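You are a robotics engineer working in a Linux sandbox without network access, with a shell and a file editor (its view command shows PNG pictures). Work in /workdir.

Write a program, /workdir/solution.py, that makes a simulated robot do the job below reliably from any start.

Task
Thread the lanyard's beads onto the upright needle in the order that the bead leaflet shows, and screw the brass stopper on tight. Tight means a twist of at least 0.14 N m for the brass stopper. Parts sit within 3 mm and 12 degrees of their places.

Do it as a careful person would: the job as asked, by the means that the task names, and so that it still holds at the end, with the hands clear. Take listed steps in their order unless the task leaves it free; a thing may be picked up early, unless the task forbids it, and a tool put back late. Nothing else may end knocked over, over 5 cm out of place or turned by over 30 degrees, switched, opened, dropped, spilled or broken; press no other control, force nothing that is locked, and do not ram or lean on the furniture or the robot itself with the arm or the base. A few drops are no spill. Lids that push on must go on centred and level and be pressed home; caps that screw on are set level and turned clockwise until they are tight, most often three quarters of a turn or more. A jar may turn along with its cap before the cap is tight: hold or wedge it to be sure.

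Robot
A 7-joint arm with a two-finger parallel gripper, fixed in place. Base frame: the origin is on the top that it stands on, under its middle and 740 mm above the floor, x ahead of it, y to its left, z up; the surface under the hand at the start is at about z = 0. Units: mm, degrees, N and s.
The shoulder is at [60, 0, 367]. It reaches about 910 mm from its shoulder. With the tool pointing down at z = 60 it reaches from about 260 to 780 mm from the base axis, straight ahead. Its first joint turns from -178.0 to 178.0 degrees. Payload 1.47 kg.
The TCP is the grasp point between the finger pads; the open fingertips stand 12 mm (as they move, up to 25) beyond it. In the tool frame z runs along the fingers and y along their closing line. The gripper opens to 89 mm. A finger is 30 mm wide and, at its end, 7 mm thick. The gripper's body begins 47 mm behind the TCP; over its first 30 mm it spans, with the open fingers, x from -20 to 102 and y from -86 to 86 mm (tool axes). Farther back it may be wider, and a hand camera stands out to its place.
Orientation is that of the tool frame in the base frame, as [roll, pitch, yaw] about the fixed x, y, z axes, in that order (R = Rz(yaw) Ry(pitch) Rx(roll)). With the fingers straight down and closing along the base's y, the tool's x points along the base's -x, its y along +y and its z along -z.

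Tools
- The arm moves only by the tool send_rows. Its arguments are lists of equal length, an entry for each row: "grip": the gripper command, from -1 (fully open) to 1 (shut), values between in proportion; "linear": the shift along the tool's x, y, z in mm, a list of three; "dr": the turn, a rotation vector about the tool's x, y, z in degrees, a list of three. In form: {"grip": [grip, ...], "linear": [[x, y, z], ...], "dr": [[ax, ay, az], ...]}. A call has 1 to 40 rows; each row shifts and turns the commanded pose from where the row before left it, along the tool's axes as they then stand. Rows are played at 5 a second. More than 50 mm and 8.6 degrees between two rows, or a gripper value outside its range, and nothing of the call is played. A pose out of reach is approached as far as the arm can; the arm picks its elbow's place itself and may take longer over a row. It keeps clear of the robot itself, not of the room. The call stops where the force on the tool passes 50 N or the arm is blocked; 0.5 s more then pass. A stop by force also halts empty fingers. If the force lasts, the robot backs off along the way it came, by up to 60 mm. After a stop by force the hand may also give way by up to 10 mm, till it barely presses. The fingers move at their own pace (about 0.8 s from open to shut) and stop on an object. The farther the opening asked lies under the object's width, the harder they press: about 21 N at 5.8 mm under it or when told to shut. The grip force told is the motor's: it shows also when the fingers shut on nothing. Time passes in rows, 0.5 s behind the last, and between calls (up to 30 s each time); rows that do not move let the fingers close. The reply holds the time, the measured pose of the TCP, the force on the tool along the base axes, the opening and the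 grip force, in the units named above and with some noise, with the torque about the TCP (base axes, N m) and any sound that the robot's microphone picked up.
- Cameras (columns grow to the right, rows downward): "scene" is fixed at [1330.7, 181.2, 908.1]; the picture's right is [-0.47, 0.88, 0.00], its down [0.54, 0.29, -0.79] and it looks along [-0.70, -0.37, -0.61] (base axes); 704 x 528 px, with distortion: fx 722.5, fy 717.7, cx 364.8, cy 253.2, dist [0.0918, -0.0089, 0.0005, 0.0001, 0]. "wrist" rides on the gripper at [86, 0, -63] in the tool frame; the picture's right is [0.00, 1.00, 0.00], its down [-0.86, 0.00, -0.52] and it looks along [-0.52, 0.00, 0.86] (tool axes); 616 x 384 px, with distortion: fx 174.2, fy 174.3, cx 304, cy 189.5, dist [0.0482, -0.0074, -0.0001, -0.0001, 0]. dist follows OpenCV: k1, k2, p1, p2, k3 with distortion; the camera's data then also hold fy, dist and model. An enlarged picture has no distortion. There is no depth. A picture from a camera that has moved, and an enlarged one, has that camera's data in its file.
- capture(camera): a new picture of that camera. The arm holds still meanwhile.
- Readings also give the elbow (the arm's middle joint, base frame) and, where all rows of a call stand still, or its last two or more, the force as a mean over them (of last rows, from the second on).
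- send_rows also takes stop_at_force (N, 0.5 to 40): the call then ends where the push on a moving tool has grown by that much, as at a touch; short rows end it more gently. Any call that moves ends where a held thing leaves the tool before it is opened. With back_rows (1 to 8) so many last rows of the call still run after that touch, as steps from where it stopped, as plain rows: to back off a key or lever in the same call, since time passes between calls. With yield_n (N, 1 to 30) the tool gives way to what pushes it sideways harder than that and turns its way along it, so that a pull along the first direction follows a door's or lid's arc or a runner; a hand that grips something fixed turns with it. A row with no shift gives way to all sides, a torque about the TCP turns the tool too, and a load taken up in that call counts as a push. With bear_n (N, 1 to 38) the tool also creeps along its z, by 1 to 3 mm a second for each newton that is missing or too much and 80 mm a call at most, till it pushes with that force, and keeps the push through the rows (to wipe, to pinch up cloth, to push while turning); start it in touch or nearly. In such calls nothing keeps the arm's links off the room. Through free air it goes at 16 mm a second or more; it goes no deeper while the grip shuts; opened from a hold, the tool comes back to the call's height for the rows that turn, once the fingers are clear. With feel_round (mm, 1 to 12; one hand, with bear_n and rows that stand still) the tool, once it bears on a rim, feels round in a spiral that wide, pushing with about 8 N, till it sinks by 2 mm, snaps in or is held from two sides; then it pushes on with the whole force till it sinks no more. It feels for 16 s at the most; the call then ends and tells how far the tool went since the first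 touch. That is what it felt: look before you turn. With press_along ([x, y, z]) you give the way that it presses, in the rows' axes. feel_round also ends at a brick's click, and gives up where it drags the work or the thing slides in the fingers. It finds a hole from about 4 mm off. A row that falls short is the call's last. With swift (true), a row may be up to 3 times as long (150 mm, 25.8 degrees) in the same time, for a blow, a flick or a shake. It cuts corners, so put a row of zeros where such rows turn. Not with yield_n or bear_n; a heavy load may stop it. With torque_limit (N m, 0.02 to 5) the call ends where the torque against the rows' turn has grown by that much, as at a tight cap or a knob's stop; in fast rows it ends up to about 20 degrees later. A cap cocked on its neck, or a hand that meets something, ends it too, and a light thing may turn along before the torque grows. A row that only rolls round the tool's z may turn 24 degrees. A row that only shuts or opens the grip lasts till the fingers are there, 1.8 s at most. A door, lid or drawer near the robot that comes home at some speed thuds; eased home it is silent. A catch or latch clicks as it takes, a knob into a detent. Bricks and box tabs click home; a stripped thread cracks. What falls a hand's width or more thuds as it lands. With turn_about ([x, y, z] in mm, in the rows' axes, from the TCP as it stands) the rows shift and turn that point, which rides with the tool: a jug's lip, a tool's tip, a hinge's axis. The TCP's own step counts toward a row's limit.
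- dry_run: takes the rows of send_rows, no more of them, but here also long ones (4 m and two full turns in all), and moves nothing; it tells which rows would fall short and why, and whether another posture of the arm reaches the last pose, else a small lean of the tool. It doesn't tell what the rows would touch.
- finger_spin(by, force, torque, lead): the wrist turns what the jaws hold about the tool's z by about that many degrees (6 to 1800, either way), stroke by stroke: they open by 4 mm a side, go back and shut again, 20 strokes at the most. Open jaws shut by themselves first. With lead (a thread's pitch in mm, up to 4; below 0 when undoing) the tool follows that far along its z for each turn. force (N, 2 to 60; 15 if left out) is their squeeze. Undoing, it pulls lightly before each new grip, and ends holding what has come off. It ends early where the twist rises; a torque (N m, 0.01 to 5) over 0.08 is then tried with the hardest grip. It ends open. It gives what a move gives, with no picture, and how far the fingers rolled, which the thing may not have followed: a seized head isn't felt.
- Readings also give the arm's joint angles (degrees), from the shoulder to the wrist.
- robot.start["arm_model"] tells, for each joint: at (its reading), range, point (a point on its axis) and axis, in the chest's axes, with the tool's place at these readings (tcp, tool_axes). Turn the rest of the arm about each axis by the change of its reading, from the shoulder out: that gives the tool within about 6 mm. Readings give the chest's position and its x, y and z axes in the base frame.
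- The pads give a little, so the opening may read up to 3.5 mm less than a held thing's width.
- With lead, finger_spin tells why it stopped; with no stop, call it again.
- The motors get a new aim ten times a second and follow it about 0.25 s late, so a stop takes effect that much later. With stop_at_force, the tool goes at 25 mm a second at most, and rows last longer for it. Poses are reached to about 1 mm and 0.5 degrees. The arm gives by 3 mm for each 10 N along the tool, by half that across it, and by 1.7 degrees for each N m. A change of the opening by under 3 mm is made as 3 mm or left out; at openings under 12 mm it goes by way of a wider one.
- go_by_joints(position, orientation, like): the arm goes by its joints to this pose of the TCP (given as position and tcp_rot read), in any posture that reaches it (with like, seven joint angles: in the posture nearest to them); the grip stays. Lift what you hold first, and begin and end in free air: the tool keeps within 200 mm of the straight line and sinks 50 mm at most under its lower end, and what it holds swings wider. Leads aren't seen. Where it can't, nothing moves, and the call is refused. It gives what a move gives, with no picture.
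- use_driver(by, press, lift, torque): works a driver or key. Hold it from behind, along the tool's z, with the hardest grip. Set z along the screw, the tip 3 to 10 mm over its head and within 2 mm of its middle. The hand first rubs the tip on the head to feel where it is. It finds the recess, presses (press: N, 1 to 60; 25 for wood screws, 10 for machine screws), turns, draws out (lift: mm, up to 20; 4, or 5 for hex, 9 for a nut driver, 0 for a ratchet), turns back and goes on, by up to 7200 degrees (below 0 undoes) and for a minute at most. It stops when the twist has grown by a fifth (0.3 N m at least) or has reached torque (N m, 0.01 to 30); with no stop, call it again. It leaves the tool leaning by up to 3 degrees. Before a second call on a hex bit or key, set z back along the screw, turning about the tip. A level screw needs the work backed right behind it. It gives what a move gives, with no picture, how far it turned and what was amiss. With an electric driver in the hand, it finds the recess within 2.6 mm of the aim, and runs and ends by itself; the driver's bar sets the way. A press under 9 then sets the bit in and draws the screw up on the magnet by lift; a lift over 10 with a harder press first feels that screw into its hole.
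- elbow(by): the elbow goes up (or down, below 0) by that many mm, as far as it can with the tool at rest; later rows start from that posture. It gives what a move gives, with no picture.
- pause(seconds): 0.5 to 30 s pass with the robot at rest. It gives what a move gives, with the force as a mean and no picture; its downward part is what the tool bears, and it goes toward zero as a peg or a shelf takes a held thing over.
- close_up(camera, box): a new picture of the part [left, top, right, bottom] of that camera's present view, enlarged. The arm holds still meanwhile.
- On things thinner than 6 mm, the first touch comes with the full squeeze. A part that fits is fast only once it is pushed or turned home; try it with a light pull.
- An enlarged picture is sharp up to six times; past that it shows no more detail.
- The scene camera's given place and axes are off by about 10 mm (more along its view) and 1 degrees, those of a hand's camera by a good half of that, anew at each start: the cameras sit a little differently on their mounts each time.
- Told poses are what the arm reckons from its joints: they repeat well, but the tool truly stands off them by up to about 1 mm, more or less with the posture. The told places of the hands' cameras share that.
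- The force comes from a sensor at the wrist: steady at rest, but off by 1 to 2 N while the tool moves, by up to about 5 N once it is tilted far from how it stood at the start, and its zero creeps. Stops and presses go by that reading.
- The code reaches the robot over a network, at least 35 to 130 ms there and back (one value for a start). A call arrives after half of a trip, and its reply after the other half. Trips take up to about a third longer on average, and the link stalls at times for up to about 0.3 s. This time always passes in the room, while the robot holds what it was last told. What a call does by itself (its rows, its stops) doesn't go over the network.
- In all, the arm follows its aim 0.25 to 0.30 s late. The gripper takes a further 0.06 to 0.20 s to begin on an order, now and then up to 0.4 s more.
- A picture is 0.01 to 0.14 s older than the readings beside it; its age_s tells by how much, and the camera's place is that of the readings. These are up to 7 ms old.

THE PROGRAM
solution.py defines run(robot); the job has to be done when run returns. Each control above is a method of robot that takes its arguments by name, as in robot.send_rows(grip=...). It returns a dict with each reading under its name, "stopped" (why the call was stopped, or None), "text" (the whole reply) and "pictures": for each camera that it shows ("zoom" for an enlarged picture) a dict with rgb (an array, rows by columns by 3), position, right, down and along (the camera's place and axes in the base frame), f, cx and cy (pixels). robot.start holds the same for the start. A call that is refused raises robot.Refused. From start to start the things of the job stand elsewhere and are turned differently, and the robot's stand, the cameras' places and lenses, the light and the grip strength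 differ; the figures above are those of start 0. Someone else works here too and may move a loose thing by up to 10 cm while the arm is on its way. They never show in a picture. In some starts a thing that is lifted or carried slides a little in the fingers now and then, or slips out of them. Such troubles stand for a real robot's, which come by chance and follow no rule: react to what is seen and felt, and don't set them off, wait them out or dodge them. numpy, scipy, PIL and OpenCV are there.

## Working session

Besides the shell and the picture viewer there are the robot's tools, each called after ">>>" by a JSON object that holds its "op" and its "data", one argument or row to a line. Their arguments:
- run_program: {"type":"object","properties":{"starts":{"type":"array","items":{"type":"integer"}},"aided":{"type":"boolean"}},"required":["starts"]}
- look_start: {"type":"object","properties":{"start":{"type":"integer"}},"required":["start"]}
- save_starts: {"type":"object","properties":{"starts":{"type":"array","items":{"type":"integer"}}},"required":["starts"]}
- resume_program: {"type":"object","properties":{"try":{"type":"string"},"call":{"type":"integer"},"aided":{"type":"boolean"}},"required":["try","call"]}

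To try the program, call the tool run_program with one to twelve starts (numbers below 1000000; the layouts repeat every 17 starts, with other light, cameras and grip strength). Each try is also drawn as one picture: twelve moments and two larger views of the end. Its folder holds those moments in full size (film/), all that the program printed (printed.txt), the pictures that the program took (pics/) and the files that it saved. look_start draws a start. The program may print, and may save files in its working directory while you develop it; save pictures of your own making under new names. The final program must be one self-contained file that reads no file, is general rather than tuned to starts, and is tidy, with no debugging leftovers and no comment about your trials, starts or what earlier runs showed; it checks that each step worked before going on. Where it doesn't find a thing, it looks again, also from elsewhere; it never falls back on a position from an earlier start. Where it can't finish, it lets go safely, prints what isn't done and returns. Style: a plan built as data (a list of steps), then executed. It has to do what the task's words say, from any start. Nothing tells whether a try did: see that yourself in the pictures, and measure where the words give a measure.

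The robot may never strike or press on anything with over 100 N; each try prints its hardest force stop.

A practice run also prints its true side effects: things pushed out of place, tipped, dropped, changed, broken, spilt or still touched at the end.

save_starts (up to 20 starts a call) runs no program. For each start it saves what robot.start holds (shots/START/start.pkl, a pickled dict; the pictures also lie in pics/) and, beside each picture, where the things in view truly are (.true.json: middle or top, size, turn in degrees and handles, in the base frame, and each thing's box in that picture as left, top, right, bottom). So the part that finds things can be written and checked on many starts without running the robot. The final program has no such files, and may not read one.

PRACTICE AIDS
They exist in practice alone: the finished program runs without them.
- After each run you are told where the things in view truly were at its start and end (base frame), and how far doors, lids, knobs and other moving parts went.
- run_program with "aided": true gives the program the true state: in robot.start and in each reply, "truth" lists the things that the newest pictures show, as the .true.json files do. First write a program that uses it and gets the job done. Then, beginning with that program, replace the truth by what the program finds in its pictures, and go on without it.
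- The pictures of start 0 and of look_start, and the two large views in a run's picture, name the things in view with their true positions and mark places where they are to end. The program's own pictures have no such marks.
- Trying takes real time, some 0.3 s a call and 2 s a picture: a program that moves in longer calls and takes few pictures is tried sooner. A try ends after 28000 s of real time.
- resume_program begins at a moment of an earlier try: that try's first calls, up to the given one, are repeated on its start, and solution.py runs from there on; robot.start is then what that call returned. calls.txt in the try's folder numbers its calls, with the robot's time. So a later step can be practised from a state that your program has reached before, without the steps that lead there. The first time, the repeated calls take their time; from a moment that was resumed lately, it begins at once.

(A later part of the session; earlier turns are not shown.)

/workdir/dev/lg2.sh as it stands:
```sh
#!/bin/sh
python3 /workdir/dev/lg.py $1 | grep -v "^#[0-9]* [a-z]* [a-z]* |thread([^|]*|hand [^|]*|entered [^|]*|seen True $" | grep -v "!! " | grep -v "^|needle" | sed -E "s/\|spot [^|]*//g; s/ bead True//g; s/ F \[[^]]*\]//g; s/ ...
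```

>>> {"op": "run_program", "data": {
  "starts": [150,156,159,160,161,162,163,164,165,166,167,168],
  "aided": true
}}

```text
start 150: the program ran to its end; ended at 635 s after 310 calls; force stops 0; side effects: none; picture: runs/025_start150/film.png
truly, at the start (base frame, mm): disc bead middle [556.0, -317.0, 5.0], turned -49.0 degrees; round bead middle [444.0, -174.0, 9.0], turned 66.0 degrees; barrel bead middle [618.0, -319.0, 10.0], turned 115.0 degrees; hex bead middle [489.0, -317.0, 8.0], turned 167.0 degrees; round bead middle [741.0, -297.0, 9.0], turned 54.0 degrees; hex bead middle [654.0, -108.0, 8.0], turned 78.0 degrees; barrel bead middle [689.0, -293.0, 10.0], turned -43.0 degrees; round bead middle [462.0, -258.0, 9.0], turned -133.0 degrees; disc bead middle [601.0, -217.0, 5.0], turned -131.0 degrees; brass stopper middle [345.0, -115.0, 8.0], turned 0.0 degrees; bead leaflet middle [566.0, -537.0, 133.0], turned -178.0 degrees; blue cord plug middle [200.0, -401.0, 7.0], turned 180.0 degrees; blue strand middle [205.0, -275.0, 4.0]; orange cord plug middle [143.0, -401.0, 7.0], turned 180.0 degrees; orange strand middle [148.0, -275.0, 4.0]
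truly, at the end (base frame, mm): disc bead middle [565.0, -275.0, 157.0], turned 11.0 degrees; round bead middle [565.0, -276.0, 39.0], turned 79.0 degrees; hex bead middle [565.0, -275.0, 75.0], turned 170.0 degrees; round bead middle [565.0, -275.0, 91.0], turned 131.0 degrees; hex bead middle [564.0, -275.0, 108.0], turned 58.0 degrees; barrel bead middle [566.0, -275.0, 125.0], turned -28.0 degrees; round bead middle [565.0, -276.0, 144.0], turned -115.0 degrees; disc bead middle [565.0, -275.0, 25.0], turned -42.0 degrees; brass stopper middle [565.0, -275.0, 170.0], turned -135.0 degrees; bead leaflet middle [566.0, -537.0, 133.0], turned -178.0 degrees

start 156: the program ran to its end; ended at 454 s after 291 calls; force stops 0; side effects: none; picture: runs/025_start156/film.png
truly, at the start (base frame, mm): disc bead middle [660.0, -429.0, 5.0], turned -107.0 degrees; round bead middle [359.0, -195.0, 9.0], turned -29.0 degrees; barrel bead middle [571.0, -202.0, 10.0], turned -118.0 degrees; hex bead middle [764.0, -307.0, 8.0], turned -143.0 degrees; round bead middle [426.0, -421.0, 9.0], turned 52.0 degrees; hex bead middle [549.0, -370.0, 8.0], turned 94.0 degrees; barrel bead middle [500.0, -226.0, 10.0], turned 89.0 degrees; round bead middle [536.0, -460.0, 9.0], turned -57.0 degrees; disc bead middle [666.0, -118.0, 5.0], turned -34.0 degrees; brass stopper middle [811.0, -356.0, 8.0], turned 9.0 degrees
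truly, at the end (base frame, mm): disc bead middle [707.0, -336.0, 5.0], turned -96.0 degrees; round bead middle [565.0, -325.0, 39.0], turned -33.0 degrees; barrel bead middle [565.0, -326.0, 57.0], turned -150.0 degrees; hex bead middle [565.0, -324.0, 75.0], turned -120.0 degrees; round bead middle [565.0, -325.0, 91.0], turned 69.0 degrees; hex bead middle [549.0, -370.0, 8.0], turned 94.0 degrees; barrel bead middle [500.0, -226.0, 10.0], turned 89.0 degrees; round bead middle [536.0, -460.0, 9.0], turned -57.0 degrees; disc bead middle [565.0, -325.0, 25.0], turned -97.0 degrees; brass stopper middle [811.0, -356.0, 8.0], turned 9.0 degrees; bead leaflet middle [572.0, -593.0, 133.0], turned -178.0 degrees

start 159: the program ran to its end; ended at 596 s after 277 calls; force stops 0; side effects: none; picture: runs/025_start159/film.png
truly, at the start (base frame, mm): disc bead middle [586.0, -349.0, 5.0], turned -74.0 degrees; round bead middle [630.0, -274.0, 9.0], turned 177.0 degrees; barrel bead middle [401.0, -278.0, 10.0], turned -123.0 degrees; hex bead middle [687.0, -274.0, 8.0], turned 50.0 degrees; round bead middle [755.0, -180.0, 9.0], turned 164.0 degrees; hex bead middle [583.0, -133.0, 8.0], turned 58.0 degrees; barrel bead middle [664.0, -78.0, 10.0], turned -159.0 degrees; round bead middle [667.0, -14.0, 9.0], turned 42.0 degrees; disc bead middle [733.0, -348.0, 5.0], turned 61.0 degrees; brass stopper middle [665.0, -180.0, 8.0], turned 23.0 degrees; blue cord plug middle [250.0, -99.0, 7.0], turned -180.0 degrees; orange cord plug middle [193.0, -99.0, 7.0], turned -180.0 degrees; blue strand middle [255.0, -225.0, 4.0]
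truly, at the end (base frame, mm): disc bead middle [615.0, -225.0, 25.0], turned -147.0 degrees; round bead middle [615.0, -224.0, 39.0], turned -149.0 degrees; hex bead middle [616.0, -225.0, 75.0], turned 90.0 degrees; round bead middle [616.0, -225.0, 91.0], turned 165.0 degrees; hex bead middle [614.0, -225.0, 108.0], turned 91.0 degrees; barrel bead middle [614.0, -225.0, 125.0], turned -170.0 degrees; round bead middle [614.0, -225.0, 144.0], turned -9.0 degrees; disc bead middle [615.0, -225.0, 157.0], turned 99.0 degrees; brass stopper middle [615.0, -225.0, 170.0], turned 176.0 degrees; bead leaflet middle [604.0, -491.0, 133.0], turned 178.0 degrees

start 160: the program ran to its end; ended at 475 s after 211 calls; force stops 0; side effects: none; picture: runs/025_start160/film.png
truly, at the start (base frame, mm): disc bead middle [339.0, 633.0, 5.0], turned 158.0 degrees; round bead middle [341.0, 323.0, 9.0], turned 142.0 degrees; barrel bead middle [282.0, 363.0, 10.0], turned 118.0 degrees; hex bead middle [234.0, 389.0, 8.0], turned 58.0 degrees; round bead middle [391.0, 358.0, 9.0], turned -156.0 degrees; hex bead middle [324.0, 419.0, 8.0], turned -127.0 degrees; barrel bead middle [156.0, 555.0, 10.0], turned 161.0 degrees; round bead middle [289.0, 597.0, 9.0], turned -66.0 degrees; disc bead middle [163.0, 500.0, 5.0], turned 106.0 degrees; brass stopper middle [253.0, 211.0, 8.0], turned -3.0 degrees; bead leaflet middle [540.0, 467.0, 133.0], turned -87.0 degrees
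truly, at the end (base frame, mm): disc bead middle [275.0, 466.0, 157.0], turned 128.0 degrees; round bead middle [276.0, 465.0, 39.0], turned 146.0 degrees; barrel bead middle [275.0, 465.0, 58.0], turned 74.0 degrees; hex bead middle [275.0, 466.0, 75.0], turned 84.0 degrees; round bead middle [274.0, 465.0, 91.0], turned -173.0 degrees; hex bead middle [274.0, 465.0, 108.0], turned -26.0 degrees; barrel bead middle [275.0, 465.0, 125.0], turned 117.0 degrees; round bead middle [276.0, 465.0, 144.0], turned -99.0 degrees; disc bead middle [275.0, 465.0, 25.0], turned 115.0 degrees; brass stopper middle [275.0, 465.0, 170.0], turned -153.0 degrees; bead leaflet middle [540.0, 467.0, 133.0], turned -87.0 degrees

start 161: the program ran to its end; ended at 542 s after 263 calls; force stops 0; side effects: none; picture: runs/025_start161/film.png
truly, at the start (base frame, mm): disc bead middle [390.0, -127.0, 5.0], turned -43.0 degrees; round bead middle [422.0, -71.0, 9.0], turned -137.0 degrees; barrel bead middle [768.0, -228.0, 10.0], turned 70.0 degrees; hex bead middle [689.0, -22.0, 8.0], turned 157.0 degrees; round bead middle [592.0, -304.0, 9.0], turned -93.0 degrees; hex bead middle [634.0, -110.0, 8.0], turned -134.0 degrees; barrel bead middle [333.0, -281.0, 10.0], turned 73.0 degrees; round bead middle [518.0, -320.0, 9.0], turned -138.0 degrees; disc bead middle [434.0, -222.0, 5.0], turned 122.0 degrees; brass stopper middle [605.0, -183.0, 8.0], turned -108.0 degrees; bead leaflet middle [546.0, -468.0, 133.0], turned -179.0 degrees
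truly, at the end (base frame, mm): disc bead middle [565.0, -225.0, 157.0], turned -31.0 degrees; round bead middle [566.0, -225.0, 39.0], turned 179.0 degrees; barrel bead middle [566.0, -225.0, 58.0], turned 75.0 degrees; hex bead middle [565.0, -225.0, 75.0], turned 120.0 degrees; round bead middle [565.0, -224.0, 91.0], turned -58.0 degrees; hex bead middle [565.0, -225.0, 108.0], turned 180.0 degrees; barrel bead middle [566.0, -224.0, 125.0], turned 116.0 degrees; round bead middle [566.0, -225.0, 144.0], turned -109.0 degrees; disc bead middle [565.0, -225.0, 25.0], turned 135.0 degrees; brass stopper middle [565.0, -225.0, 170.0], turned 54.0 degrees; bead leaflet middle [546.0, -468.0, 133.0], turned -179.0 degrees

start 162: the program ran to its end; ended at 524 s after 248 calls; force stops 0; side effects: none; picture: runs/025_start162/film.png
truly, at the start (base frame, mm): disc bead middle [692.0, -346.0, 5.0], turned -1.0 degrees; round bead middle [571.0, -161.0, 9.0], turned 122.0 degrees; barrel bead middle [549.0, -274.0, 10.0], turned -103.0 degrees; hex bead middle [479.0, -312.0, 8.0], turned -102.0 degrees; round bead middle [456.0, -185.0, 9.0], turned 7.0 degrees; hex bead middle [430.0, -228.0, 8.0], turned -91.0 degrees; barrel bead middle [497.0, -147.0, 10.0], turned -143.0 degrees; round bead middle [561.0, -348.0, 9.0], turned -145.0 degrees; disc bead middle [554.0, -66.0, 5.0], turned -109.0 degrees; brass stopper middle [338.0, -208.0, 8.0], turned 165.0 degrees
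truly, at the end (base frame, mm): disc bead middle [565.0, -225.0, 157.0], turned 24.0 degrees; round bead middle [565.0, -225.0, 39.0], turned 169.0 degrees; barrel bead middle [566.0, -225.0, 58.0], turned -35.0 degrees; hex bead middle [565.0, -225.0, 75.0], turned -135.0 degrees; round bead middle [565.0, -224.0, 91.0], turned -35.0 degrees; hex bead middle [565.0, -225.0, 108.0], turned -141.0 degrees; barrel bead middle [565.0, -225.0, 125.0], turned -148.0 degrees; round bead middle [565.0, -225.0, 144.0], turned -171.0 degrees; disc bead middle [565.0, -225.0, 25.0], turned -124.0 degrees; brass stopper middle [565.0, -225.0, 170.0], turned 35.0 degrees; bead leaflet middle [565.0, -489.0, 133.0], turned 180.0 degrees

start 163: the program ran to its end; ended at 485 s after 227 calls; force stops 0; side effects: none; picture: runs/025_start163/film.png
truly, at the start (base frame, mm): disc bead middle [580.0, -314.0, 5.0], turned 68.0 degrees; round bead middle [457.0, -377.0, 9.0], turned -167.0 degrees; barrel bead middle [313.0, -357.0, 10.0], turned -166.0 degrees; hex bead middle [374.0, -300.0, 8.0], turned 28.0 degrees; round bead middle [702.0, -348.0, 9.0], turned -162.0 degrees; hex bead middle [556.0, -179.0, 8.0], turned -44.0 degrees; barrel bead middle [330.0, -175.0, 10.0], turned -78.0 degrees; round bead middle [370.0, -95.0, 9.0], turned 157.0 degrees; disc bead middle [647.0, -224.0, 5.0], turned -70.0 degrees; brass stopper middle [673.0, -147.0, 8.0], turned 85.0 degrees
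truly, at the end (base frame, mm): disc bead middle [516.0, -275.0, 25.0], turned 105.0 degrees; round bead middle [515.0, -274.0, 39.0], turned -154.0 degrees; barrel bead middle [515.0, -275.0, 58.0], turned -148.0 degrees; hex bead middle [515.0, -276.0, 75.0], turned 59.0 degrees; round bead middle [515.0, -275.0, 91.0], turned -165.0 degrees; hex bead middle [515.0, -275.0, 108.0], turned -59.0 degrees; barrel bead middle [514.0, -275.0, 125.0], turned -77.0 degrees; round bead middle [515.0, -275.0, 144.0], turned 140.0 degrees; disc bead middle [515.0, -275.0, 157.0], turned -85.0 degrees; brass stopper middle [515.0, -275.0, 170.0], turned -77.0 degrees; bead leaflet middle [541.0, -543.0, 133.0], turned 180.0 degrees

start 164: the program ran to its end; ended at 574 s after 264 calls; force stops 0; side effects: none; picture: runs/025_start164/film.png
truly, at the start (base frame, mm): disc bead middle [366.0, 266.0, 5.0], turned -113.0 degrees; round bead middle [343.0, 160.0, 9.0], turned 130.0 degrees; barrel bead middle [669.0, 134.0, 10.0], turned -151.0 degrees; hex bead middle [297.0, 146.0, 8.0], turned -33.0 degrees; round bead middle [676.0, 241.0, 9.0], turned 137.0 degrees; hex bead middle [257.0, 102.0, 8.0], turned -153.0 degrees; barrel bead middle [484.0, 423.0, 10.0], turned 20.0 degrees; round bead middle [389.0, 138.0, 9.0], turned 115.0 degrees; disc bead middle [466.0, 232.0, 5.0], turned -77.0 degrees; brass stopper middle [479.0, 4.0, 8.0], turned 119.0 degrees; bead leaflet middle [663.0, -71.0, 133.0], turned -135.0 degrees; blue cord plug middle [354.0, -213.0, 7.0], turned -135.0 degrees; blue strand middle [269.0, -120.0, 4.0]; orange cord plug middle [314.0, -253.0, 7.0], turned -135.0 degrees; orange strand middle [229.0,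 -160.0, 4.0]
truly, at the end (base frame, mm): disc bead middle [523.0, 134.0, 157.0], turned -136.0 degrees; round bead middle [523.0, 135.0, 39.0], turned 150.0 degrees; barrel bead middle [524.0, 135.0, 58.0], turned 121.0 degrees; hex bead middle [524.0, 134.0, 75.0], turned -91.0 degrees; round bead middle [523.0, 134.0, 91.0], turned 136.0 degrees; hex bead middle [523.0, 134.0, 108.0], turned -136.0 degrees; barrel bead middle [523.0, 134.0, 125.0], turned -12.0 degrees; round bead middle [523.0, 135.0, 144.0], turned 110.0 degrees; disc bead middle [523.0, 135.0, 25.0], turned -76.0 degrees; brass stopper middle [523.0, 134.0, 170.0], turned -61.0 degrees; bead leaflet middle [663.0, -71.0, 133.0], turned -135.0 degrees

start 165: the program ran to its end; ended at 628 s after 316 calls; force stops 0; side effects: none; picture: runs/025_start165/film.png
truly, at the start (base frame, mm): disc bead middle [300.0, -273.0, 5.0], turned -81.0 degrees; round bead middle [405.0, -167.0, 9.0], turned -125.0 degrees; barrel bead middle [492.0, -236.0, 10.0], turned -60.0 degrees; hex bead middle [580.0, -450.0, 8.0], turned 141.0 degrees; round bead middle [674.0, -346.0, 9.0], turned 141.0 degrees; hex bead middle [450.0, -372.0, 8.0], turned 92.0 degrees; barrel bead middle [372.0, -280.0, 10.0], turned -141.0 degrees; round bead middle [241.0, -358.0, 9.0], turned -64.0 degrees; disc bead middle [558.0, -314.0, 5.0], turned -167.0 degrees; brass stopper middle [168.0, -261.0, 8.0], turned -53.0 degrees
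truly, at the end (base frame, mm): disc bead middle [415.0, -324.0, 25.0], turned -78.0 degrees; round bead middle [415.0, -324.0, 39.0], turned -149.0 degrees; barrel bead middle [414.0, -325.0, 58.0], turned -80.0 degrees; hex bead middle [415.0, -325.0, 75.0], turned 174.0 degrees; round bead middle [414.0, -324.0, 91.0], turned 124.0 degrees; hex bead middle [415.0, -325.0, 108.0], turned 122.0 degrees; barrel bead middle [415.0, -325.0, 125.0], turned -100.0 degrees; round bead middle [415.0, -325.0, 144.0], turned -100.0 degrees; disc bead middle [415.0, -325.0, 157.0], turned -167.0 degrees; brass stopper middle [415.0, -325.0, 170.0], turned -164.0 degrees; bead leaflet middle [324.0, -552.0, 133.0], turned 171.0 degrees

start 166: the program ran to its end; ended at 582 s after 261 calls; force stops 0; side effects: none; picture: runs/025_start166/film.png
truly, at the start (base frame, mm): disc bead middle [97.0, 332.0, 5.0], turned -112.0 degrees; round bead middle [404.0, 206.0, 9.0], turned 171.0 degrees; barrel bead middle [323.0, 317.0, 10.0], turned -99.0 degrees; hex bead middle [268.0, 386.0, 8.0], turned 87.0 degrees; round bead middle [377.0, 673.0, 9.0], turned 146.0 degrees; hex bead middle [222.0, 344.0, 8.0], turned -21.0 degrees; barrel bead middle [330.0, 662.0, 10.0], turned 119.0 degrees; round bead middle [411.0, 306.0, 9.0], turned 118.0 degrees; disc bead middle [322.0, 599.0, 5.0], turned -22.0 degrees; brass stopper middle [367.0, 438.0, 8.0], turned -31.0 degrees; bead leaflet middle [589.0, 408.0, 133.0], turned -92.0 degrees
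truly, at the end (base frame, mm): disc bead middle [325.0, 415.0, 157.0], turned -134.0 degrees; round bead middle [324.0, 415.0, 39.0], turned -151.0 degrees; barrel bead middle [325.0, 415.0, 58.0], turned -78.0 degrees; hex bead middle [325.0, 415.0, 75.0], turned 153.0 degrees; round bead middle [325.0, 415.0, 91.0], turned 132.0 degrees; hex bead middle [325.0, 416.0, 108.0], turned -30.0 degrees; barrel bead middle [325.0, 415.0, 125.0], turned 114.0 degrees; round bead middle [325.0, 416.0, 144.0], turned 137.0 degrees; disc bead middle [325.0, 415.0, 25.0], turned -29.0 degrees; brass stopper middle [325.0, 415.0, 170.0], turned -133.0 degrees; bead leaflet middle [589.0, 408.0, 133.0], turned -92.0 degrees

start 167: the program ran to its end; ended at 530 s after 253 calls; force stops 0; side effects: none; picture: runs/025_start167/film.png
truly, at the start (base frame, mm): disc bead middle [556.0, -317.0, 5.0], turned -49.0 degrees; round bead middle [444.0, -174.0, 9.0], turned 66.0 degrees; barrel bead middle [618.0, -319.0, 10.0], turned 115.0 degrees; hex bead middle [489.0, -317.0, 8.0], turned 167.0 degrees; round bead middle [741.0, -297.0, 9.0], turned 54.0 degrees; hex bead middle [654.0, -108.0, 8.0], turned 78.0 degrees; barrel bead middle [689.0, -293.0, 10.0], turned -43.0 degrees; round bead middle [462.0, -258.0, 9.0], turned -133.0 degrees; disc bead middle [601.0, -217.0, 5.0], turned -131.0 degrees; brass stopper middle [345.0, -115.0, 8.0], turned 0.0 degrees
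truly, at the end (base frame, mm): disc bead middle [565.0, -274.0, 25.0], turned 11.0 degrees; round bead middle [565.0, -275.0, 39.0], turned 56.0 degrees; barrel bead middle [564.0, -275.0, 58.0], turned 151.0 degrees; hex bead middle [565.0, -275.0, 75.0], turned -112.0 degrees; round bead middle [565.0, -275.0, 91.0], turned 52.0 degrees; hex bead middle [565.0, -276.0, 108.0], turned 62.0 degrees; barrel bead middle [565.0, -275.0, 125.0], turned -40.0 degrees; round bead middle [565.0, -275.0, 144.0], turned -129.0 degrees; disc bead middle [565.0, -275.0, 157.0], turned -64.0 degrees; brass stopper middle [565.0, -275.0, 170.0], turned -150.0 degrees; bead leaflet middle [566.0, -537.0, 133.0], turned -178.0 degrees

start 168: the program ran to its end; ended at 498 s after 217 calls; force stops 0; side effects: none; picture: runs/025_start168/film.png
truly, at the start (base frame, mm): disc bead middle [463.0, 63.0, 5.0], turned -11.0 degrees; round bead middle [606.0, 201.0, 9.0], turned 144.0 degrees; barrel bead middle [680.0, 297.0, 10.0], turned 66.0 degrees; hex bead middle [397.0, 89.0, 8.0], turned 128.0 degrees; round bead middle [415.0, 365.0, 9.0], turned -72.0 degrees; hex bead middle [377.0, 255.0, 8.0], turned -125.0 degrees; barrel bead middle [683.0, 225.0, 10.0], turned 33.0 degrees; round bead middle [682.0, 106.0, 9.0], turned -77.0 degrees; disc bead middle [481.0, 280.0, 5.0], turned 95.0 degrees; brass stopper middle [639.0, 151.0, 8.0], turned 39.0 degrees; blue strand middle [269.0, -120.0, 4.0]; blue cord plug middle [354.0, -213.0, 7.0], turned -135.0 degrees
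truly, at the end (base frame, mm): disc bead middle [523.0, 135.0, 25.0], turned -28.0 degrees; round bead middle [524.0, 134.0, 39.0], turned 144.0 degrees; hex bead middle [524.0, 134.0, 75.0], turned 111.0 degrees; round bead middle [524.0, 135.0, 91.0], turned -108.0 degrees; hex bead middle [524.0, 134.0, 108.0], turned -140.0 degrees; barrel bead middle [524.0, 135.0, 125.0], turned 27.0 degrees; round bead middle [523.0, 134.0, 144.0], turned -177.0 degrees; disc bead middle [524.0, 134.0, 157.0], turned 73.0 degrees; brass stopper middle [523.0, 134.0, 170.0], turned -105.0 degrees; bead leaflet middle [710.0, -52.0, 133.0], turned -135.0 degrees
```

```bash
cd /workdir; cat > dev/lg3.sh <<'EOF'
#!/bin/sh
/workdir/dev/lg2.sh $1 ${2:-330} | grep -v "File \|\^^^\|finger0.*torque asked\|real .* cpu\|set the brass stopper on the thread |thread([^|]*|hand [^|]*|entered [^|]*$\|held thing left\|Thes are\|^#[0-9]* [a-z]* [a-z]* |shift([^|]*|ex [^|]*|thread([^|]* OK $\|^#[0-9]* [a-z]* [a-z]* |thread([^|]*$" | sed "s/===== 0.._start/== /"
EOF
chmod +x dev/lg3.sh; dev/lg3.sh 025
```

```text
== 150
#44 black disc |shift(-59,-6,-10.0,40) |ex 406,-360 |thread(0,0,0,40) 
#62  black disc: it is no longer there |thread(-70,0,0,40)  OK 
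#125 red round |shift(0,10,-8.5,37) 
#133  red round: it slipped out of the fingers |ex 722,-291 |shift(40,6,-6.5,40) |ex 685,-210 |erect(-65,0,-5.5,40) |ex 685,-207 |thread(0,0,0,37)  OK 
#239 black disc |ex 353,-284 |thread(0,0,0,40)  OK 
#258 set the brass stopper on the thread |thread(0,0,0,38) |hand [1. 0.1] mis 0.19 |hand [1.3 0.1] mis 0.21 |hand [1.7 -0.1] mis 0.25 |hand [1.7 -0. ] mis 0.23 |hand [1.6 -0.1] mis 0.21 |entered 4.6 [1.7 0. ] p1 
== 156
#43 black disc |shift(0,10,-10.5,40) |ex 668,-254 |thread(0,0,0,40) 
#61  black disc: it is no longer there |thread(30,0,0,40)  OK 
#155 green round |shift(-59,-6,-10.0,37) 
#157  green round: it is not where it was |ex 549,-369 |ex 549,-369 |ex 548,-368 |ex 549,-369 |ex 547,-369 |ex 548,-368 |ex 548,-368 |ex 549,-369 |ex 547,-369 |ex 549,-368 |ex 548,-368 |ex 549,-369 |ex 547,-369 |ex 548,-368 |ex 548,-368 |ex 549,-368 |ex 547,-369 
#288 Stopped: the green round was not found. Not done: green round; orange barrel; blue round; black disc; set the brass stopper on the thread; screw the brass stopper tight 
== 159
#224 set the brass stopper on the thread |shift(59,0,-10.0,38) |ex 705,-140 |thread(0,0,0,38) |hand [-0.5 0.3] mis 0.11 |entered 5.6 [-1.1 -0.1] p1 
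== 160
== 161
#57  orange round: it is no longer there |ex 390,-10 |thread(30,0,0,37) |hand [-0.9 0.3] mis 0.10  OK 
#117 yellow hex |thread(10,0,0,36) |hand [0.3 0.2] mis 0.05  OK 
#215 set the brass stopper on the thread |shift(69,-6,-10.0,38) |ex 661,-149 |thread(0,0,0,38) |hand [-0.9 0.1] mis 0.13 |entered 5.6 [-0.7 0.1] p1 
== 162
#163  blue round: it is no longer there |ex 624,-322 |thread(0,0,0,37)  OK 
== 163
== 164
#118 green hex |thread(28,0,0,36) |hand [-2.5 0.4] mis 0.07 |hand [-2.5 0.4] mis 0.07 
#129  green hex: it has shifted in the fingers |ex 655,172 |thread(-0,0,0,36) 
#149  green hex: it slipped out of the fingers |ex 655,172 |thread(-60,0,0,36)  OK 
#217 set the brass stopper on the thread |thread(0,0,0,38) 
#225  brass stopper: it slipped out of the fingers |ex 482,9 |thread(40,0,0,38) |hand [-0.7 0.4] mis 0.11 |entered 4.7 [-0. -0.2] p1 
== 165
#114 green hex |shift(-14,-6,-10.0,36) |ex 504,-404 |thread(-2,0,0,36) |hand [-2.6 -0.6] mis 0.07 |hand [-1.1 0.3] tilt 24 mis 0.54 
#141  green hex: it has shifted in the fingers |ex 502,-403 |thread(58,0,0,36) |hand [-2.6 -0.4] mis 0.06 |hand [-2.5 -0.7] mis 0.08 
#164  green hex: it has shifted in the fingers |ex 503,-403 |thread(-62,0,0,36)  OK 
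#222 blue round |thread(0,0,0,37) |hand [2.8 -0.5] mis 0.11 |hand [3. -0.4] mis 0.09 
#233  blue round: it has shifted in the fingers |ex 287,-353 |thread(40,0,0,37) |hand [-1.3 -0. ] mis 0.08  OK 
== 166
#213 set the brass stopper on the thread |shift(-39,-10,-10.0,38) |ex 416,507 |thread(0,0,0,38) |hand [-0.2 -0.2] mis 0.11 |entered 5.5 [0.2 -0.1] p1 
== 167
== 168
#88 yellow hex |thread(21,0,0,36) |hand [-0.8 -0.5] mis 0.08  OK 
```

```bash
cd /workdir; grep -B7 ">> size green" runs/025_start156/log.txt | cut -c1-140; sed -n '/set the brass/,$p' runs/025_start150/log.txt | grep -v "pic" | sed -E 's/ \[-?[0-9]+(, -?[0-9]+){6}\]//; s/stopped in row.*/STOP/; s/\{.stop_at_force.: //' | sed -n 7,36p | cut -c1-170
```

```text
    #24 38.2 send_r12  [528.5, -399.7, 370.1] [179.9, -30.3, -85.2] F [0.3, -0.2, 0.1] w 88.8 [-18, 14, -17, 101, -26, 48, 65]  
    #25 pic
    #26 pic
    #27 pic
  >> size blue [ 537. -459.] ('blue', [(0.13, 'round'), (0.25, 'hex')])
    #28 41.1 send_r8  [549.0, -369.6, 299.8] [-179.9, 0.1, -82.5] F [0.1, -0.3, 0.0] w 88.8 [-32, 29, -6, 82, 4, 69, 43]  
    #29 pic
  >> size green [ 548. -369.] ('green', [(0.26, 'round'), (0.47, 'hex')])
    #264 437.0 send_r2  [344.8, -115.0, 26.5] [179.9, -0.2, -22.0] F [0.2, -0.7, 0.5] w 36.8  
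    #265 438.6 send_r3  [345.3, -115.1, 26.3] [-179.8, 0.0, -22.2] F [0.2, -0.9, 0.5] w 20.5  
  >> held [ 0.2  0.  18.2] table -0.11
    #266 443.9 send_r23  [564.6, -275.5, 225.6] [-180.0, -0.1, -13.7] F [-0.1, -0.5, 0.2] w 20.5  
  >> hand [1.  0.1] stopper [ 565.8  -275.87  207.36] tilt 0 brg 0 mis 0.19 sc 0.19 ('TRUE', 'brass', array([1.8 , 0.13, 2.36]), 0, 9.0)
    #268 445.3 send_r3  [563.1, -274.6, 203.8] [-180.0, -0.1, -13.7] F [-0.3, -0.5, 0.1] w 20.5  
    #269 447.0 send_r6 4.5} [563.4, -275.0, 201.7] [-180.0, -0.1, -13.7] F [-0.6, -0.5, 0.7] w 20.5 STOP
    #270 448.4 send_r5 4.5} [562.9, -274.9, 201.7] [-180.0, -0.1, -13.7] F [0.3, -0.5, 0.5] w 20.5 STOP
    #271 449.8 send_r4  [565.0, -274.3, 225.6] [-179.9, 0.4, -13.2] F [-0.1, -0.5, -0.3] w 20.5  
  >> hand [1.3 0.1] stopper [ 566.34 -274.76  207.36] tilt 0 brg 0 mis 0.21 sc 0.21 ('TRUE', 'brass', array([ 2.34, -0.76,  2.36]), 0, 9.0)
    #273 451.2 send_r3  [561.5, -274.2, 204.0] [180.0, -0.2, -13.6] F [-0.2, -0.7, 0.1] w 20.5  
    #274 452.4 send_r6 4.5} [561.5, -274.0, 201.7] [180.0, -0.2, -13.7] F [0.3, -0.6, 0.8] w 20.5 STOP
    #275 453.8 send_r5 4.5} [561.7, -274.2, 201.7] [180.0, -0.1, -13.7] F [-0.3, -0.5, 1.1] w 20.5 STOP
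    #276 455.2 send_r4  [564.4, -274.7, 226.2] [180.0, -0.1, -13.2] F [-0.2, -0.5, -0.5] w 20.5  
  >> hand [ 1.7 -0.1] stopper [ 566.31 -275.06  207.96] tilt 0 brg 0 mis 0.25 sc 0.25 ('TRUE', 'brass', array([ 2.31, -0.06,  2.96]), 0, 9.0)
    #278 456.5 send_r3  [562.6, -276.1, 203.4] [180.0, 0.0, -13.7] F [-0.1, -0.5, 0.0] w 20.5  
    #279 458.1 send_r6 4.5} [562.9, -276.4, 201.8] [180.0, 0.0, -13.7] F [-0.1, -0.8, 1.0] w 20.5 STOP
    #280 459.5 send_r5 4.5} [562.5, -276.3, 201.8] [180.0, 0.0, -13.7] F [0.0, -0.7, 0.5] w 20.5 STOP
    #281 460.9 send_r4  [564.9, -274.8, 226.0] [180.0, 0.0, -13.7] F [-0.1, -0.5, 0.0] w 20.5  
  >> hand [ 1.7 -0. ] stopper [ 566.78 -275.23  207.76] tilt 0 brg 0 mis 0.23 sc 0.23 ('TRUE', 'brass', array([ 1.78, -0.23,  2.76]), 0, 9.0)
    #283 462.3 send_r3  [561.9, -272.3, 203.3] [-180.0, 0.0, -13.2] F [-0.1, -0.5, 0.1] w 20.5  
    #284 463.8 send_r6 4.5} [563.0, -272.9, 201.6] [-180.0, 0.0, -13.2] F [0.2, -0.6, 0.5] w 20.5 STOP
    #285 465.2 send_r5 4.5} [562.5, -272.7, 201.6] [-180.0, 0.0, -13.2] F [0.4, -0.8, 0.7] w 20.5 STOP
    #286 466.6 send_r4  [564.7, -274.9, 225.5] [-180.0, 0.0, -13.2] F [-0.2, -0.9, -0.2] w 20.5  
  >> hand [ 1.6 -0.1] stopper [ 566.51 -275.19  207.26] tilt 0 brg 0 mis 0.21 sc 0.21 ('TRUE', 'brass', array([ 2.51, -0.19,  2.26]), 0, 9.0)
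    #288 467.9 send_r3  [564.2, -274.4, 203.8] [180.0, 0.0, -13.7] F [0.4, -0.4, -0.2] w 20.5  
    #289 470.0 send_r6 4.5} [564.8, -275.1, 195.9] [180.0, 0.0, -13.7] F [0.7, -1.2, 0.3] w 20.5 STOP
  >> entered 4.6 [1.7 0. ] F [1. 1.]
    #290 470.9 send_r5 3.0} [564.8, -275.1, 195.9] [180.0, 0.0, -13.7] F [0.3, -0.9, 0.5] w 20.5 STOP
    #291 490.1 finger0 {'by': 360, 'force': 20, 'torque': 0.2, 'lead': 0.7} [564.8, -275.0, 194.8] [179.9, 0.1, 166.1] F [-0.2, -1.0, 0.2] w 31.5  ['fingers rolled: 360.0
```

```bash
cd /workdir; ls; wc -l src/*.py; cat src/a_base.py
```

```text
dev
pics
runs
shots
solution.py
src
start0
view
  266 src/a_base.py
  191 src/b_view.py
  127 src/c_find.py
  296 src/d_shape.py
  130 src/e_leaflet.py
  255 src/f_plan.py
  620 src/g_job.py
 1885 total
"""Thread the lanyard's beads on the needle as the leaflet shows, then screw the stopper tight.

Lengths are mm, angles degrees and forces N, in the base frame unless a name says otherwise.
"""
from copy import copy
from dataclasses import dataclass, replace
from functools import cached_property
from itertools import chain, product

import cv2
import numpy as np
from scipy.ndimage import gaussian_filter1d, maximum_filter1d
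from scipy.optimize import least_squares, linear_sum_assignment
from scipy.spatial.transform import Rotation

UP = np.array([0.0, 0.0, 1.0])
STILL = [0.0, 0.0, 0.0]

# The arm and its hand.
SHOULDER = np.array([60.0, 0.0, 367.0])
UPPER_ARM, FOREARM = 297.7, 351.2
WRIST_BACK, WRIST_ASIDE = 247.0, 76.0
LINK_RADIUS, FOREARM_BULGE = 50.0, 60.0
FULL_OPENING = 88.8
FINGER_TIP, FINGER_HALF_WIDTH = 25.7, 15.5
MAX_SPIN, MOST_KNOCKS = 160.0, 4
SHARPEST_ZOOM = 6.0
CLEAR_OF_HAND = 0.72
MOUNT_DOUBT = np.array([4.0, 4.0, 8.0, 0.6, 0.6, 0.6])

# The needle, its block and the leaflet.
NEEDLE_TOP, NEEDLE_RADIUS = 174.3, 2.0
BLOCK_HALF, BLOCK_TOP = np.array([35.0, 30.0]), 20.0
TABS_HALF, TABS_TOP = np.array([58.0, 13.0]), 7.0
BOARD_WIDTH, BOARD_HEIGHT, BOARD_LEAN, BOARD_DEPTH = 420.0, 297.0, 27.0, 193.0

TIGHTENING_TORQUE, THREAD_PITCH = 0.2, 0.7
LOW_HEIGHT, TRAVEL_HEIGHT, SURVEY_HEIGHT = 85.0, 226.0, 370.0


class Failure(Exception):
    """The job cannot be carried on."""


class Mishap(Failure):
    """A try went wrong, and another one may be made."""


class Dropped(Mishap):
    """The held part has left the fingers."""


# ---------------------------------------------------------------- geometry

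def unit(vectors):
    vectors = np.asarray(vectors, float)
    return vectors / np.linalg.norm(vectors, axis=-1, keepdims=True)


def heading(angle):
    return np.array([np.cos(np.radians(angle)), np.sin(np.radians(angle)), 0.0])


def bearing(vector):
    return np.degrees(np.arctan2(vector[1], vector[0]))


def wrap(angle, period=360.0):
    return (angle + period / 2) % period - period / 2


def turn(axis, angle):
    return Rotation.from_rotvec(np.asarray(axis, float) * angle, degrees=True).as_matrix()


def at_height(point, z):
    return np.array([point[0], point[1], z], float)


def apart(a, b):
    """Distance along the table."""
    return float(np.hypot(a[0] - b[0], a[1] - b[1]))


@dataclass(frozen=True)
class Pose:
    """A TCP pose with the closing line level.

    yaw is the bearing of the hand's camera side; lean swings the fingertips toward that side.
    """
    position: np.ndarray
    yaw: float
    lean: float = 0.0

    @property
    def rotation(self):
        return turn(UP, self.yaw) @ np.diag([1.0, -1.0, -1.0]) @ turn((0, 1, 0), self.lean)

    @property
    def spin(self):
        """The yaw counted from the arm's own direction, which is about the last joint's angle."""
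        return wrap(self.yaw - bearing(self.position - SHOULDER))

    def shifted(self, shift):
        return replace(self, position=self.position + shift)

    def raised_to(self, z):
        return replace(self, position=at_height(self.position, z))

    def wrist_points(self):
        """The middles of the hand's link, the wrist and the elbow, or None when out of reach."""
        along = self.rotation[:, 2]
        hand = self.position - WRIST_BACK * along
        outward = unit(at_height(hand - SHOULDER, 0.0))
        aside = unit(np.cross(np.cross(UP, outward), along))
        wrist = hand + WRIST_ASIDE * aside
        span = np.linalg.norm(wrist - SHOULDER)
        if not 165 < span < UPPER_ARM + FOREARM - 8 or abs(self.spin) > MAX_SPIN:
            return None
        line = (wrist - SHOULDER) / span
        foot = (span ** 2 + UPPER_ARM ** 2 - FOREARM ** 2) / (2 * span)
        elbow = SHOULDER + foot * line + np.sqrt(UPPER_ARM ** 2 - foot ** 2) * unit(UP - line * line[2])
        forearm = unit(wrist - elbow)
        folded = forearm @ aside > 0 and forearm @ along < 0.1
        return None if folded else np.array([hand, wrist, elbow])

    def elbow_up_joints(self):
        """Joint angles of the plain posture with the arm in one upright plane."""
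        _, wrist, elbow = self.wrist_points()
        upper = np.degrees(np.arccos(unit(elbow - SHOULDER)[2]))
        upper *= np.sign((elbow - SHOULDER)[:2] @ (wrist - SHOULDER)[:2])
        fore = np.degrees(np.arccos(unit(wrist - elbow)[2]))
        second, fourth = upper - 10.2, fore - upper + 22.9
        return [bearing(self.position - SHOULDER), second, 0.0, fourth, 0.0,
                180.0 - self.lean - second - fourth, -self.spin]


def radial_pose(position, spin=0.0, lean=0.0):
    return Pose(np.asarray(position, float), bearing(position - SHOULDER) + spin, lean)


def within_reach(point, z, nearest=300.0, farthest=635.0):
    """The nearest place at that height over which the hand can stand upright."""
    outward = at_height(point - SHOULDER, 0.0)
    return at_height(SHOULDER + unit(outward) * np.clip(np.linalg.norm(outward), nearest, farthest), z)


# ---------------------------------------------------------------- the arm

class Arm:
    """Moves the robot between poses and keeps its newest reading."""

    def __init__(self, robot):
        self.robot = robot
        self.reading = robot.start
        self.grip = -1.0
        self.holding = False
        self.knocks = 0

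    @property
    def position(self):
        return np.array(self.reading["position"], float)

    @property
    def rotation(self):
        return Rotation.from_euler("xyz", self.reading["tcp_rot"], degrees=True).as_matrix()

    @property
    def pose(self):
        side, line, along = self.rotation.T
        return Pose(self.position, bearing(line) + 90.0, np.degrees(np.arctan2(side[2], -along[2])))

    @property
    def opening(self):
        return self.reading["gripper_width"]

    @property
    def twisted(self):
        """Whether the arm has strayed far from the plain elbow-up posture."""
        joints = self.reading["joint angles"]
        return abs(joints[2]) > 52 or abs(joints[4]) > 70

    def play(self, poses, rest=0, **options):
        """Passes through the poses, one a row. Returns why the arm stopped, or None."""
        position, rotation = self.position, self.rotation
        linear, dr = [], []
        for pose in poses:
            swing = Rotation.from_matrix(rotation.T @ pose.rotation).as_rotvec(degrees=True)
            count = 1 + int(np.linalg.norm(swing) / 8.5)
            linear += [(rotation.T @ (pose.position - position)).tolist()] + [STILL] * (count - 1)
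            dr += [(swing / count).tolist()] * count
            position, rotation = pose.position, pose.rotation
        return self.send(linear + [STILL] * rest, dr + [STILL] * rest, **options)

    def send(self, linear, dr, **options):
        for first in range(0, len(linear), 40):
            rows = slice(first, first + 40)
            self.reading = self.robot.send_rows(grip=[self.grip] * len(linear[rows]),
                                                linear=linear[rows], dr=dr[rows], **options)
            stopped = self.reading["stopped"]
            if self.holding and (self.opening < 10 or "left the tool" in (stopped or "")):
                raise Dropped("it slipped out of the fingers")
            if stopped and (not options or "blocked" in stopped or "its limit" in stopped):
                self.knocks += 1
                raise (Mishap if self.knocks < MOST_KNOCKS else Failure)(f"the arm was {stopped}")
            if stopped:
                return stopped
        return None

    def way_to(self, goal, start=None, step=40.0):
        """Poses on the straight line to the goal, turning the way that the last joint allows."""
        start = start or self.pose
        swing = wrap(bearing(goal.position - SHOULDER) - bearing(start.position - SHOULDER))
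        yaw, lean = swing + goal.spin - start.spin, goal.lean - start.lean
        shift = goal.position - start.position
        count = int(max(1, np.ceil(np.linalg.norm(shift) / step), np.ceil(np.hypot(yaw, lean) / 7.5)))
        return [Pose(start.position + shift * t, start.yaw + yaw * t, start.lean + lean * t)
                for t in np.arange(1, count + 1) / count]

    def move(self, goal, step=40.0, rest=0, **options):
        return self.play(self.way_to(goal, step=step), rest, **options)

    def pass_through(self, corners, step, rest=0):
        """Goes from corner to corner, with a row's halt at each so that none is cut."""
        start, poses = self.pose, []
        for corner in corners:
            way = self.way_to(corner, start, step)
            if len(way) > 1 or np.linalg.norm(corner.position - start.position) > 2 or corner is corners[-1]:
                poses += poses[-1:] + way
                start = corner
        self.play(poses, rest)

    def nudge(self, shift, step=40.0, rest=0, **options):
        """Shifts the commanded pose without turning it."""
        count = int(max(1, np.ceil(np.linalg.norm(shift) / step)))
        row = (self.rotation.T @ shift / count).tolist()
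        return self.send([row] * count + [STILL] * rest, [STILL] * (count + rest), **options)

    def set_opening(self, width, wait=True):
        self.grip = float(np.clip(1 - 2 * width / FULL_OPENING, -1, 1))
        if wait:
            self.nudge(np.zeros(3), rest=2)

    def close(self):
        self.set_opening(0.0)

    def spin(self, by):
        """Screws on what is between the fingers and rolls the open hand back. Returns whether it turned hard."""
        yaw, joint = self.pose.yaw, self.reading["joint angles"][-1]
        self.reading = self.robot.finger_spin(by=by, force=20, torque=TIGHTENING_TORQUE, lead=THREAD_PITCH)
        tight = "torque" in (self.reading["stopped"] or "")
        self.set_opening(max(self.opening + 4, 36.0))
        rolled = self.reading["joint angles"][-1] - joint
        rolled += wrap(yaw - self.pose.yaw - rolled)
        count = 1 + int(abs(rolled) / 20)
        self.send([STILL] * count, [[0.0, 0.0, -rolled / count]] * count)
        return tight

    def unfold_to(self, goal):
        """Goes by the joints into the plain elbow-up posture, or else by rows in the present one."""
        orientation = Rotation.from_matrix(goal.rotation).as_euler("xyz", degrees=True).tolist()
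        try:
            self.reading = self.robot.go_by_joints(position=goal.position.tolist(), orientation=orientation,
                                                   like=[float(angle) for angle in goal.elbow_up_joints()])
        except self.robot.Refused:
            self.move(goal, step=25.0)
```

```bash
cd /workdir; cat src/e_leaflet.py
```

```text
# ---------------------------------------------------------------- the leaflet

BEAD_PANELS, PANELS_IN_A_ROW = range(1, 10), 5
FIRST_BADGE, PANEL_SIZE = np.array([81.0, 26.0]), np.array([79.0, 87.5])
DRAWN_FROM = (30.0, 25.0)
WOOD_TINT = np.array([0.66, 0.62, 0.52])
LEAST_DRAWN_ORANGE, LEAST_REAL_ORANGE = 0.065, 0.105
FAMILY_OF = {"black": "black", "orange": "reddish", "red": "reddish", "yellow": "yellowish",
             "green": "green", "blue": "blue"}


@dataclass(frozen=True)
class Item:
    colour: str
    shape: Shape

    @property
    def family(self):
        return FAMILY_OF[self.colour]

    def __str__(self):
        return "brass stopper" if self.shape is STOPPER else f"{self.colour} {self.shape.name} bead"


BRASS_STOPPER = Item("yellow", STOPPER)


def colour_name(pixels, white, least_orange):
    """The colour of the brighter half of some pixels, which are lit like the given white."""
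    pixels = pixels / white
    red, green, blue = np.median(pixels[pixels.max(1) >= np.median(pixels.max(1))], axis=0)
    top, low = max(red, green, blue), min(red, green, blue)
    if top < 0.13 or low > 0.68 * top:
        return "black"
    if top != red:
        return "blue" if top == blue else "green"
    hue = (green - blue) / (red - low)
    return "yellow" if hue > 0.45 else "orange" if hue > least_orange else "red"


def badge_points(board, panel, across=0.0, down=0.0):
    middle = FIRST_BADGE + PANEL_SIZE * divmod(panel, PANELS_IN_A_ROW)[::-1]
    return board.points(middle[0] + np.asarray(across), middle[1] + np.asarray(down))


def proportions(points):
    """How far a flat figure reaches all round, with its place and size taken out."""
    reach = (ring(24) @ points.T).max(1)
    widths = reach[:12] + reach[12:]
    return widths / widths.mean()


def drawn_proportions(shape):
    elevation, side = DRAWN_FROM
    return proportions((shape.corners @ (turn((1, 0, 0), elevation) @ turn(UP, side)).T)[:, [0, 2]])


@dataclass(frozen=True)
class Likeness:
    """What a drawing or a part looks like: its colour, and how badly each shape fits it."""
    colour: str
    misfits: dict

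    @property
    def certainty(self):
        """Above zero where one shape fits well and clearly better than the others."""
        best, second = sorted(self.misfits.values())[:2]
        return second - 1.5 * best - 0.05


def read_badge(view, board, panel):
    """What the bead on a panel's badge looks like, or None."""
    cell, steps = 0.25, np.arange(-26, 26, 0.25)
    patch = view.sample(view.rgb, badge_points(board, panel, *np.meshgrid(steps, steps)))
    if np.isnan(patch).mean() > 0.5:
        return None
    white = np.nanquantile(patch.reshape(-1, 3), 0.65, axis=0)
    patch = np.where(np.isnan(patch), white, patch)
    ink = ((cv2.GaussianBlur(patch, (0, 0), 1) / white).min(-1) < 0.5).astype(np.uint8)
    ink = cv2.morphologyEx(ink, cv2.MORPH_CLOSE, disc_kernel(0.5 / cell))
    icons = [icon for icon in outlines(cv2.morphologyEx(ink, cv2.MORPH_OPEN, disc_kernel(3.5 / cell)), 90 / cell ** 2)
             if icon.min() > 0 and icon.max() < len(steps) - 1 and np.ptp(icon, axis=0).max() < 24 / cell]
    if not icons:
        return None
    icon = min(icons, key=lambda outline: np.linalg.norm(outline.mean(0) - len(steps) / 2))
    inside = cv2.erode(cv2.fillPoly(np.zeros_like(ink), [icon], 1), disc_kernel(1.5 / cell)) > 0
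    return Likeness(colour_name(patch[inside], white, LEAST_DRAWN_ORANGE),
                    {shape: 6 * np.std(drawn_proportions(shape) - proportions(icon)) for shape in BEADS})


def colour_within(outline, family, wood):
    """Which colour of its family the part inside an outline has."""
    view, edge = outline.view, outline.pixels[:, 0]
    inside = np.zeros(view.rgb.shape[:2], np.uint8)
    cv2.fillConvexPoly(inside, cv2.convexHull((0.85 * edge + 0.15 * outline.middle).astype(np.int32)), 1)
    seen = colour_name(view.rgb[inside > 0], wood_in(view.rgb, wood) / WOOD_TINT, LEAST_REAL_ORANGE)
    return max((colour for colour in FAMILY_OF if FAMILY_OF[colour] == family), key=seen.__eq__)


def likeness_of(outline, family, wood):
    """What an upright part looks like, and its pose for each shape."""
    guess = outline.view.on_plane(outline.middle, 8.0)[0]
    fits = {shape: fit_upright(shape, [outline], guess, resting_on(0.0)) for shape in (*BEADS, STOPPER)}
    return Likeness(colour_within(outline, family, wood), {shape: fit.misfit for shape, fit in fits.items()}), fits


def pair_up(wanted, found):
    """For each wanted likeness the index of the found one that matches and their Item; None if one lacks a match."""
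    def misfits(one, other):
        return {shape: misfit + other.misfits[shape] for shape, misfit in one.misfits.items()}

    costs = np.array([[min(misfits(one, other).values()) + (one.colour != other.colour) for other in found]
                      for one in wanted]).reshape(len(wanted), len(found))
    rows, columns = linear_sum_assignment(costs)
    if len(rows) < len(wanted) or costs[rows, columns].max() > 0.9:
        return None
    totals = [misfits(wanted[row], found[column]) for row, column in zip(rows, columns)]
    return [(column, Item(one.colour, min(total, key=total.get))) for one, column, total in zip(wanted, columns, totals)]


def seen_on_needle(view, item, centre, wood):
    """Whether the picture has the item's colour where the item's near side would be."""
    toward = bearing(view.origin - centre)
    radius, rise = 0.45 * item.shape.width, 0.5 * item.shape.half_height
    points = np.array([centre + radius * heading(toward + angle) + z * UP
                       for angle in range(-40, 41, 10) for z in np.linspace(-0.4 * rise, rise, 5)])
    masks = colour_masks(view.rgb, wood_in(view.rgb, wood))
    return np.nan_to_num(view.sample(masks[item.family], points[None])).mean() > 0.5
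```

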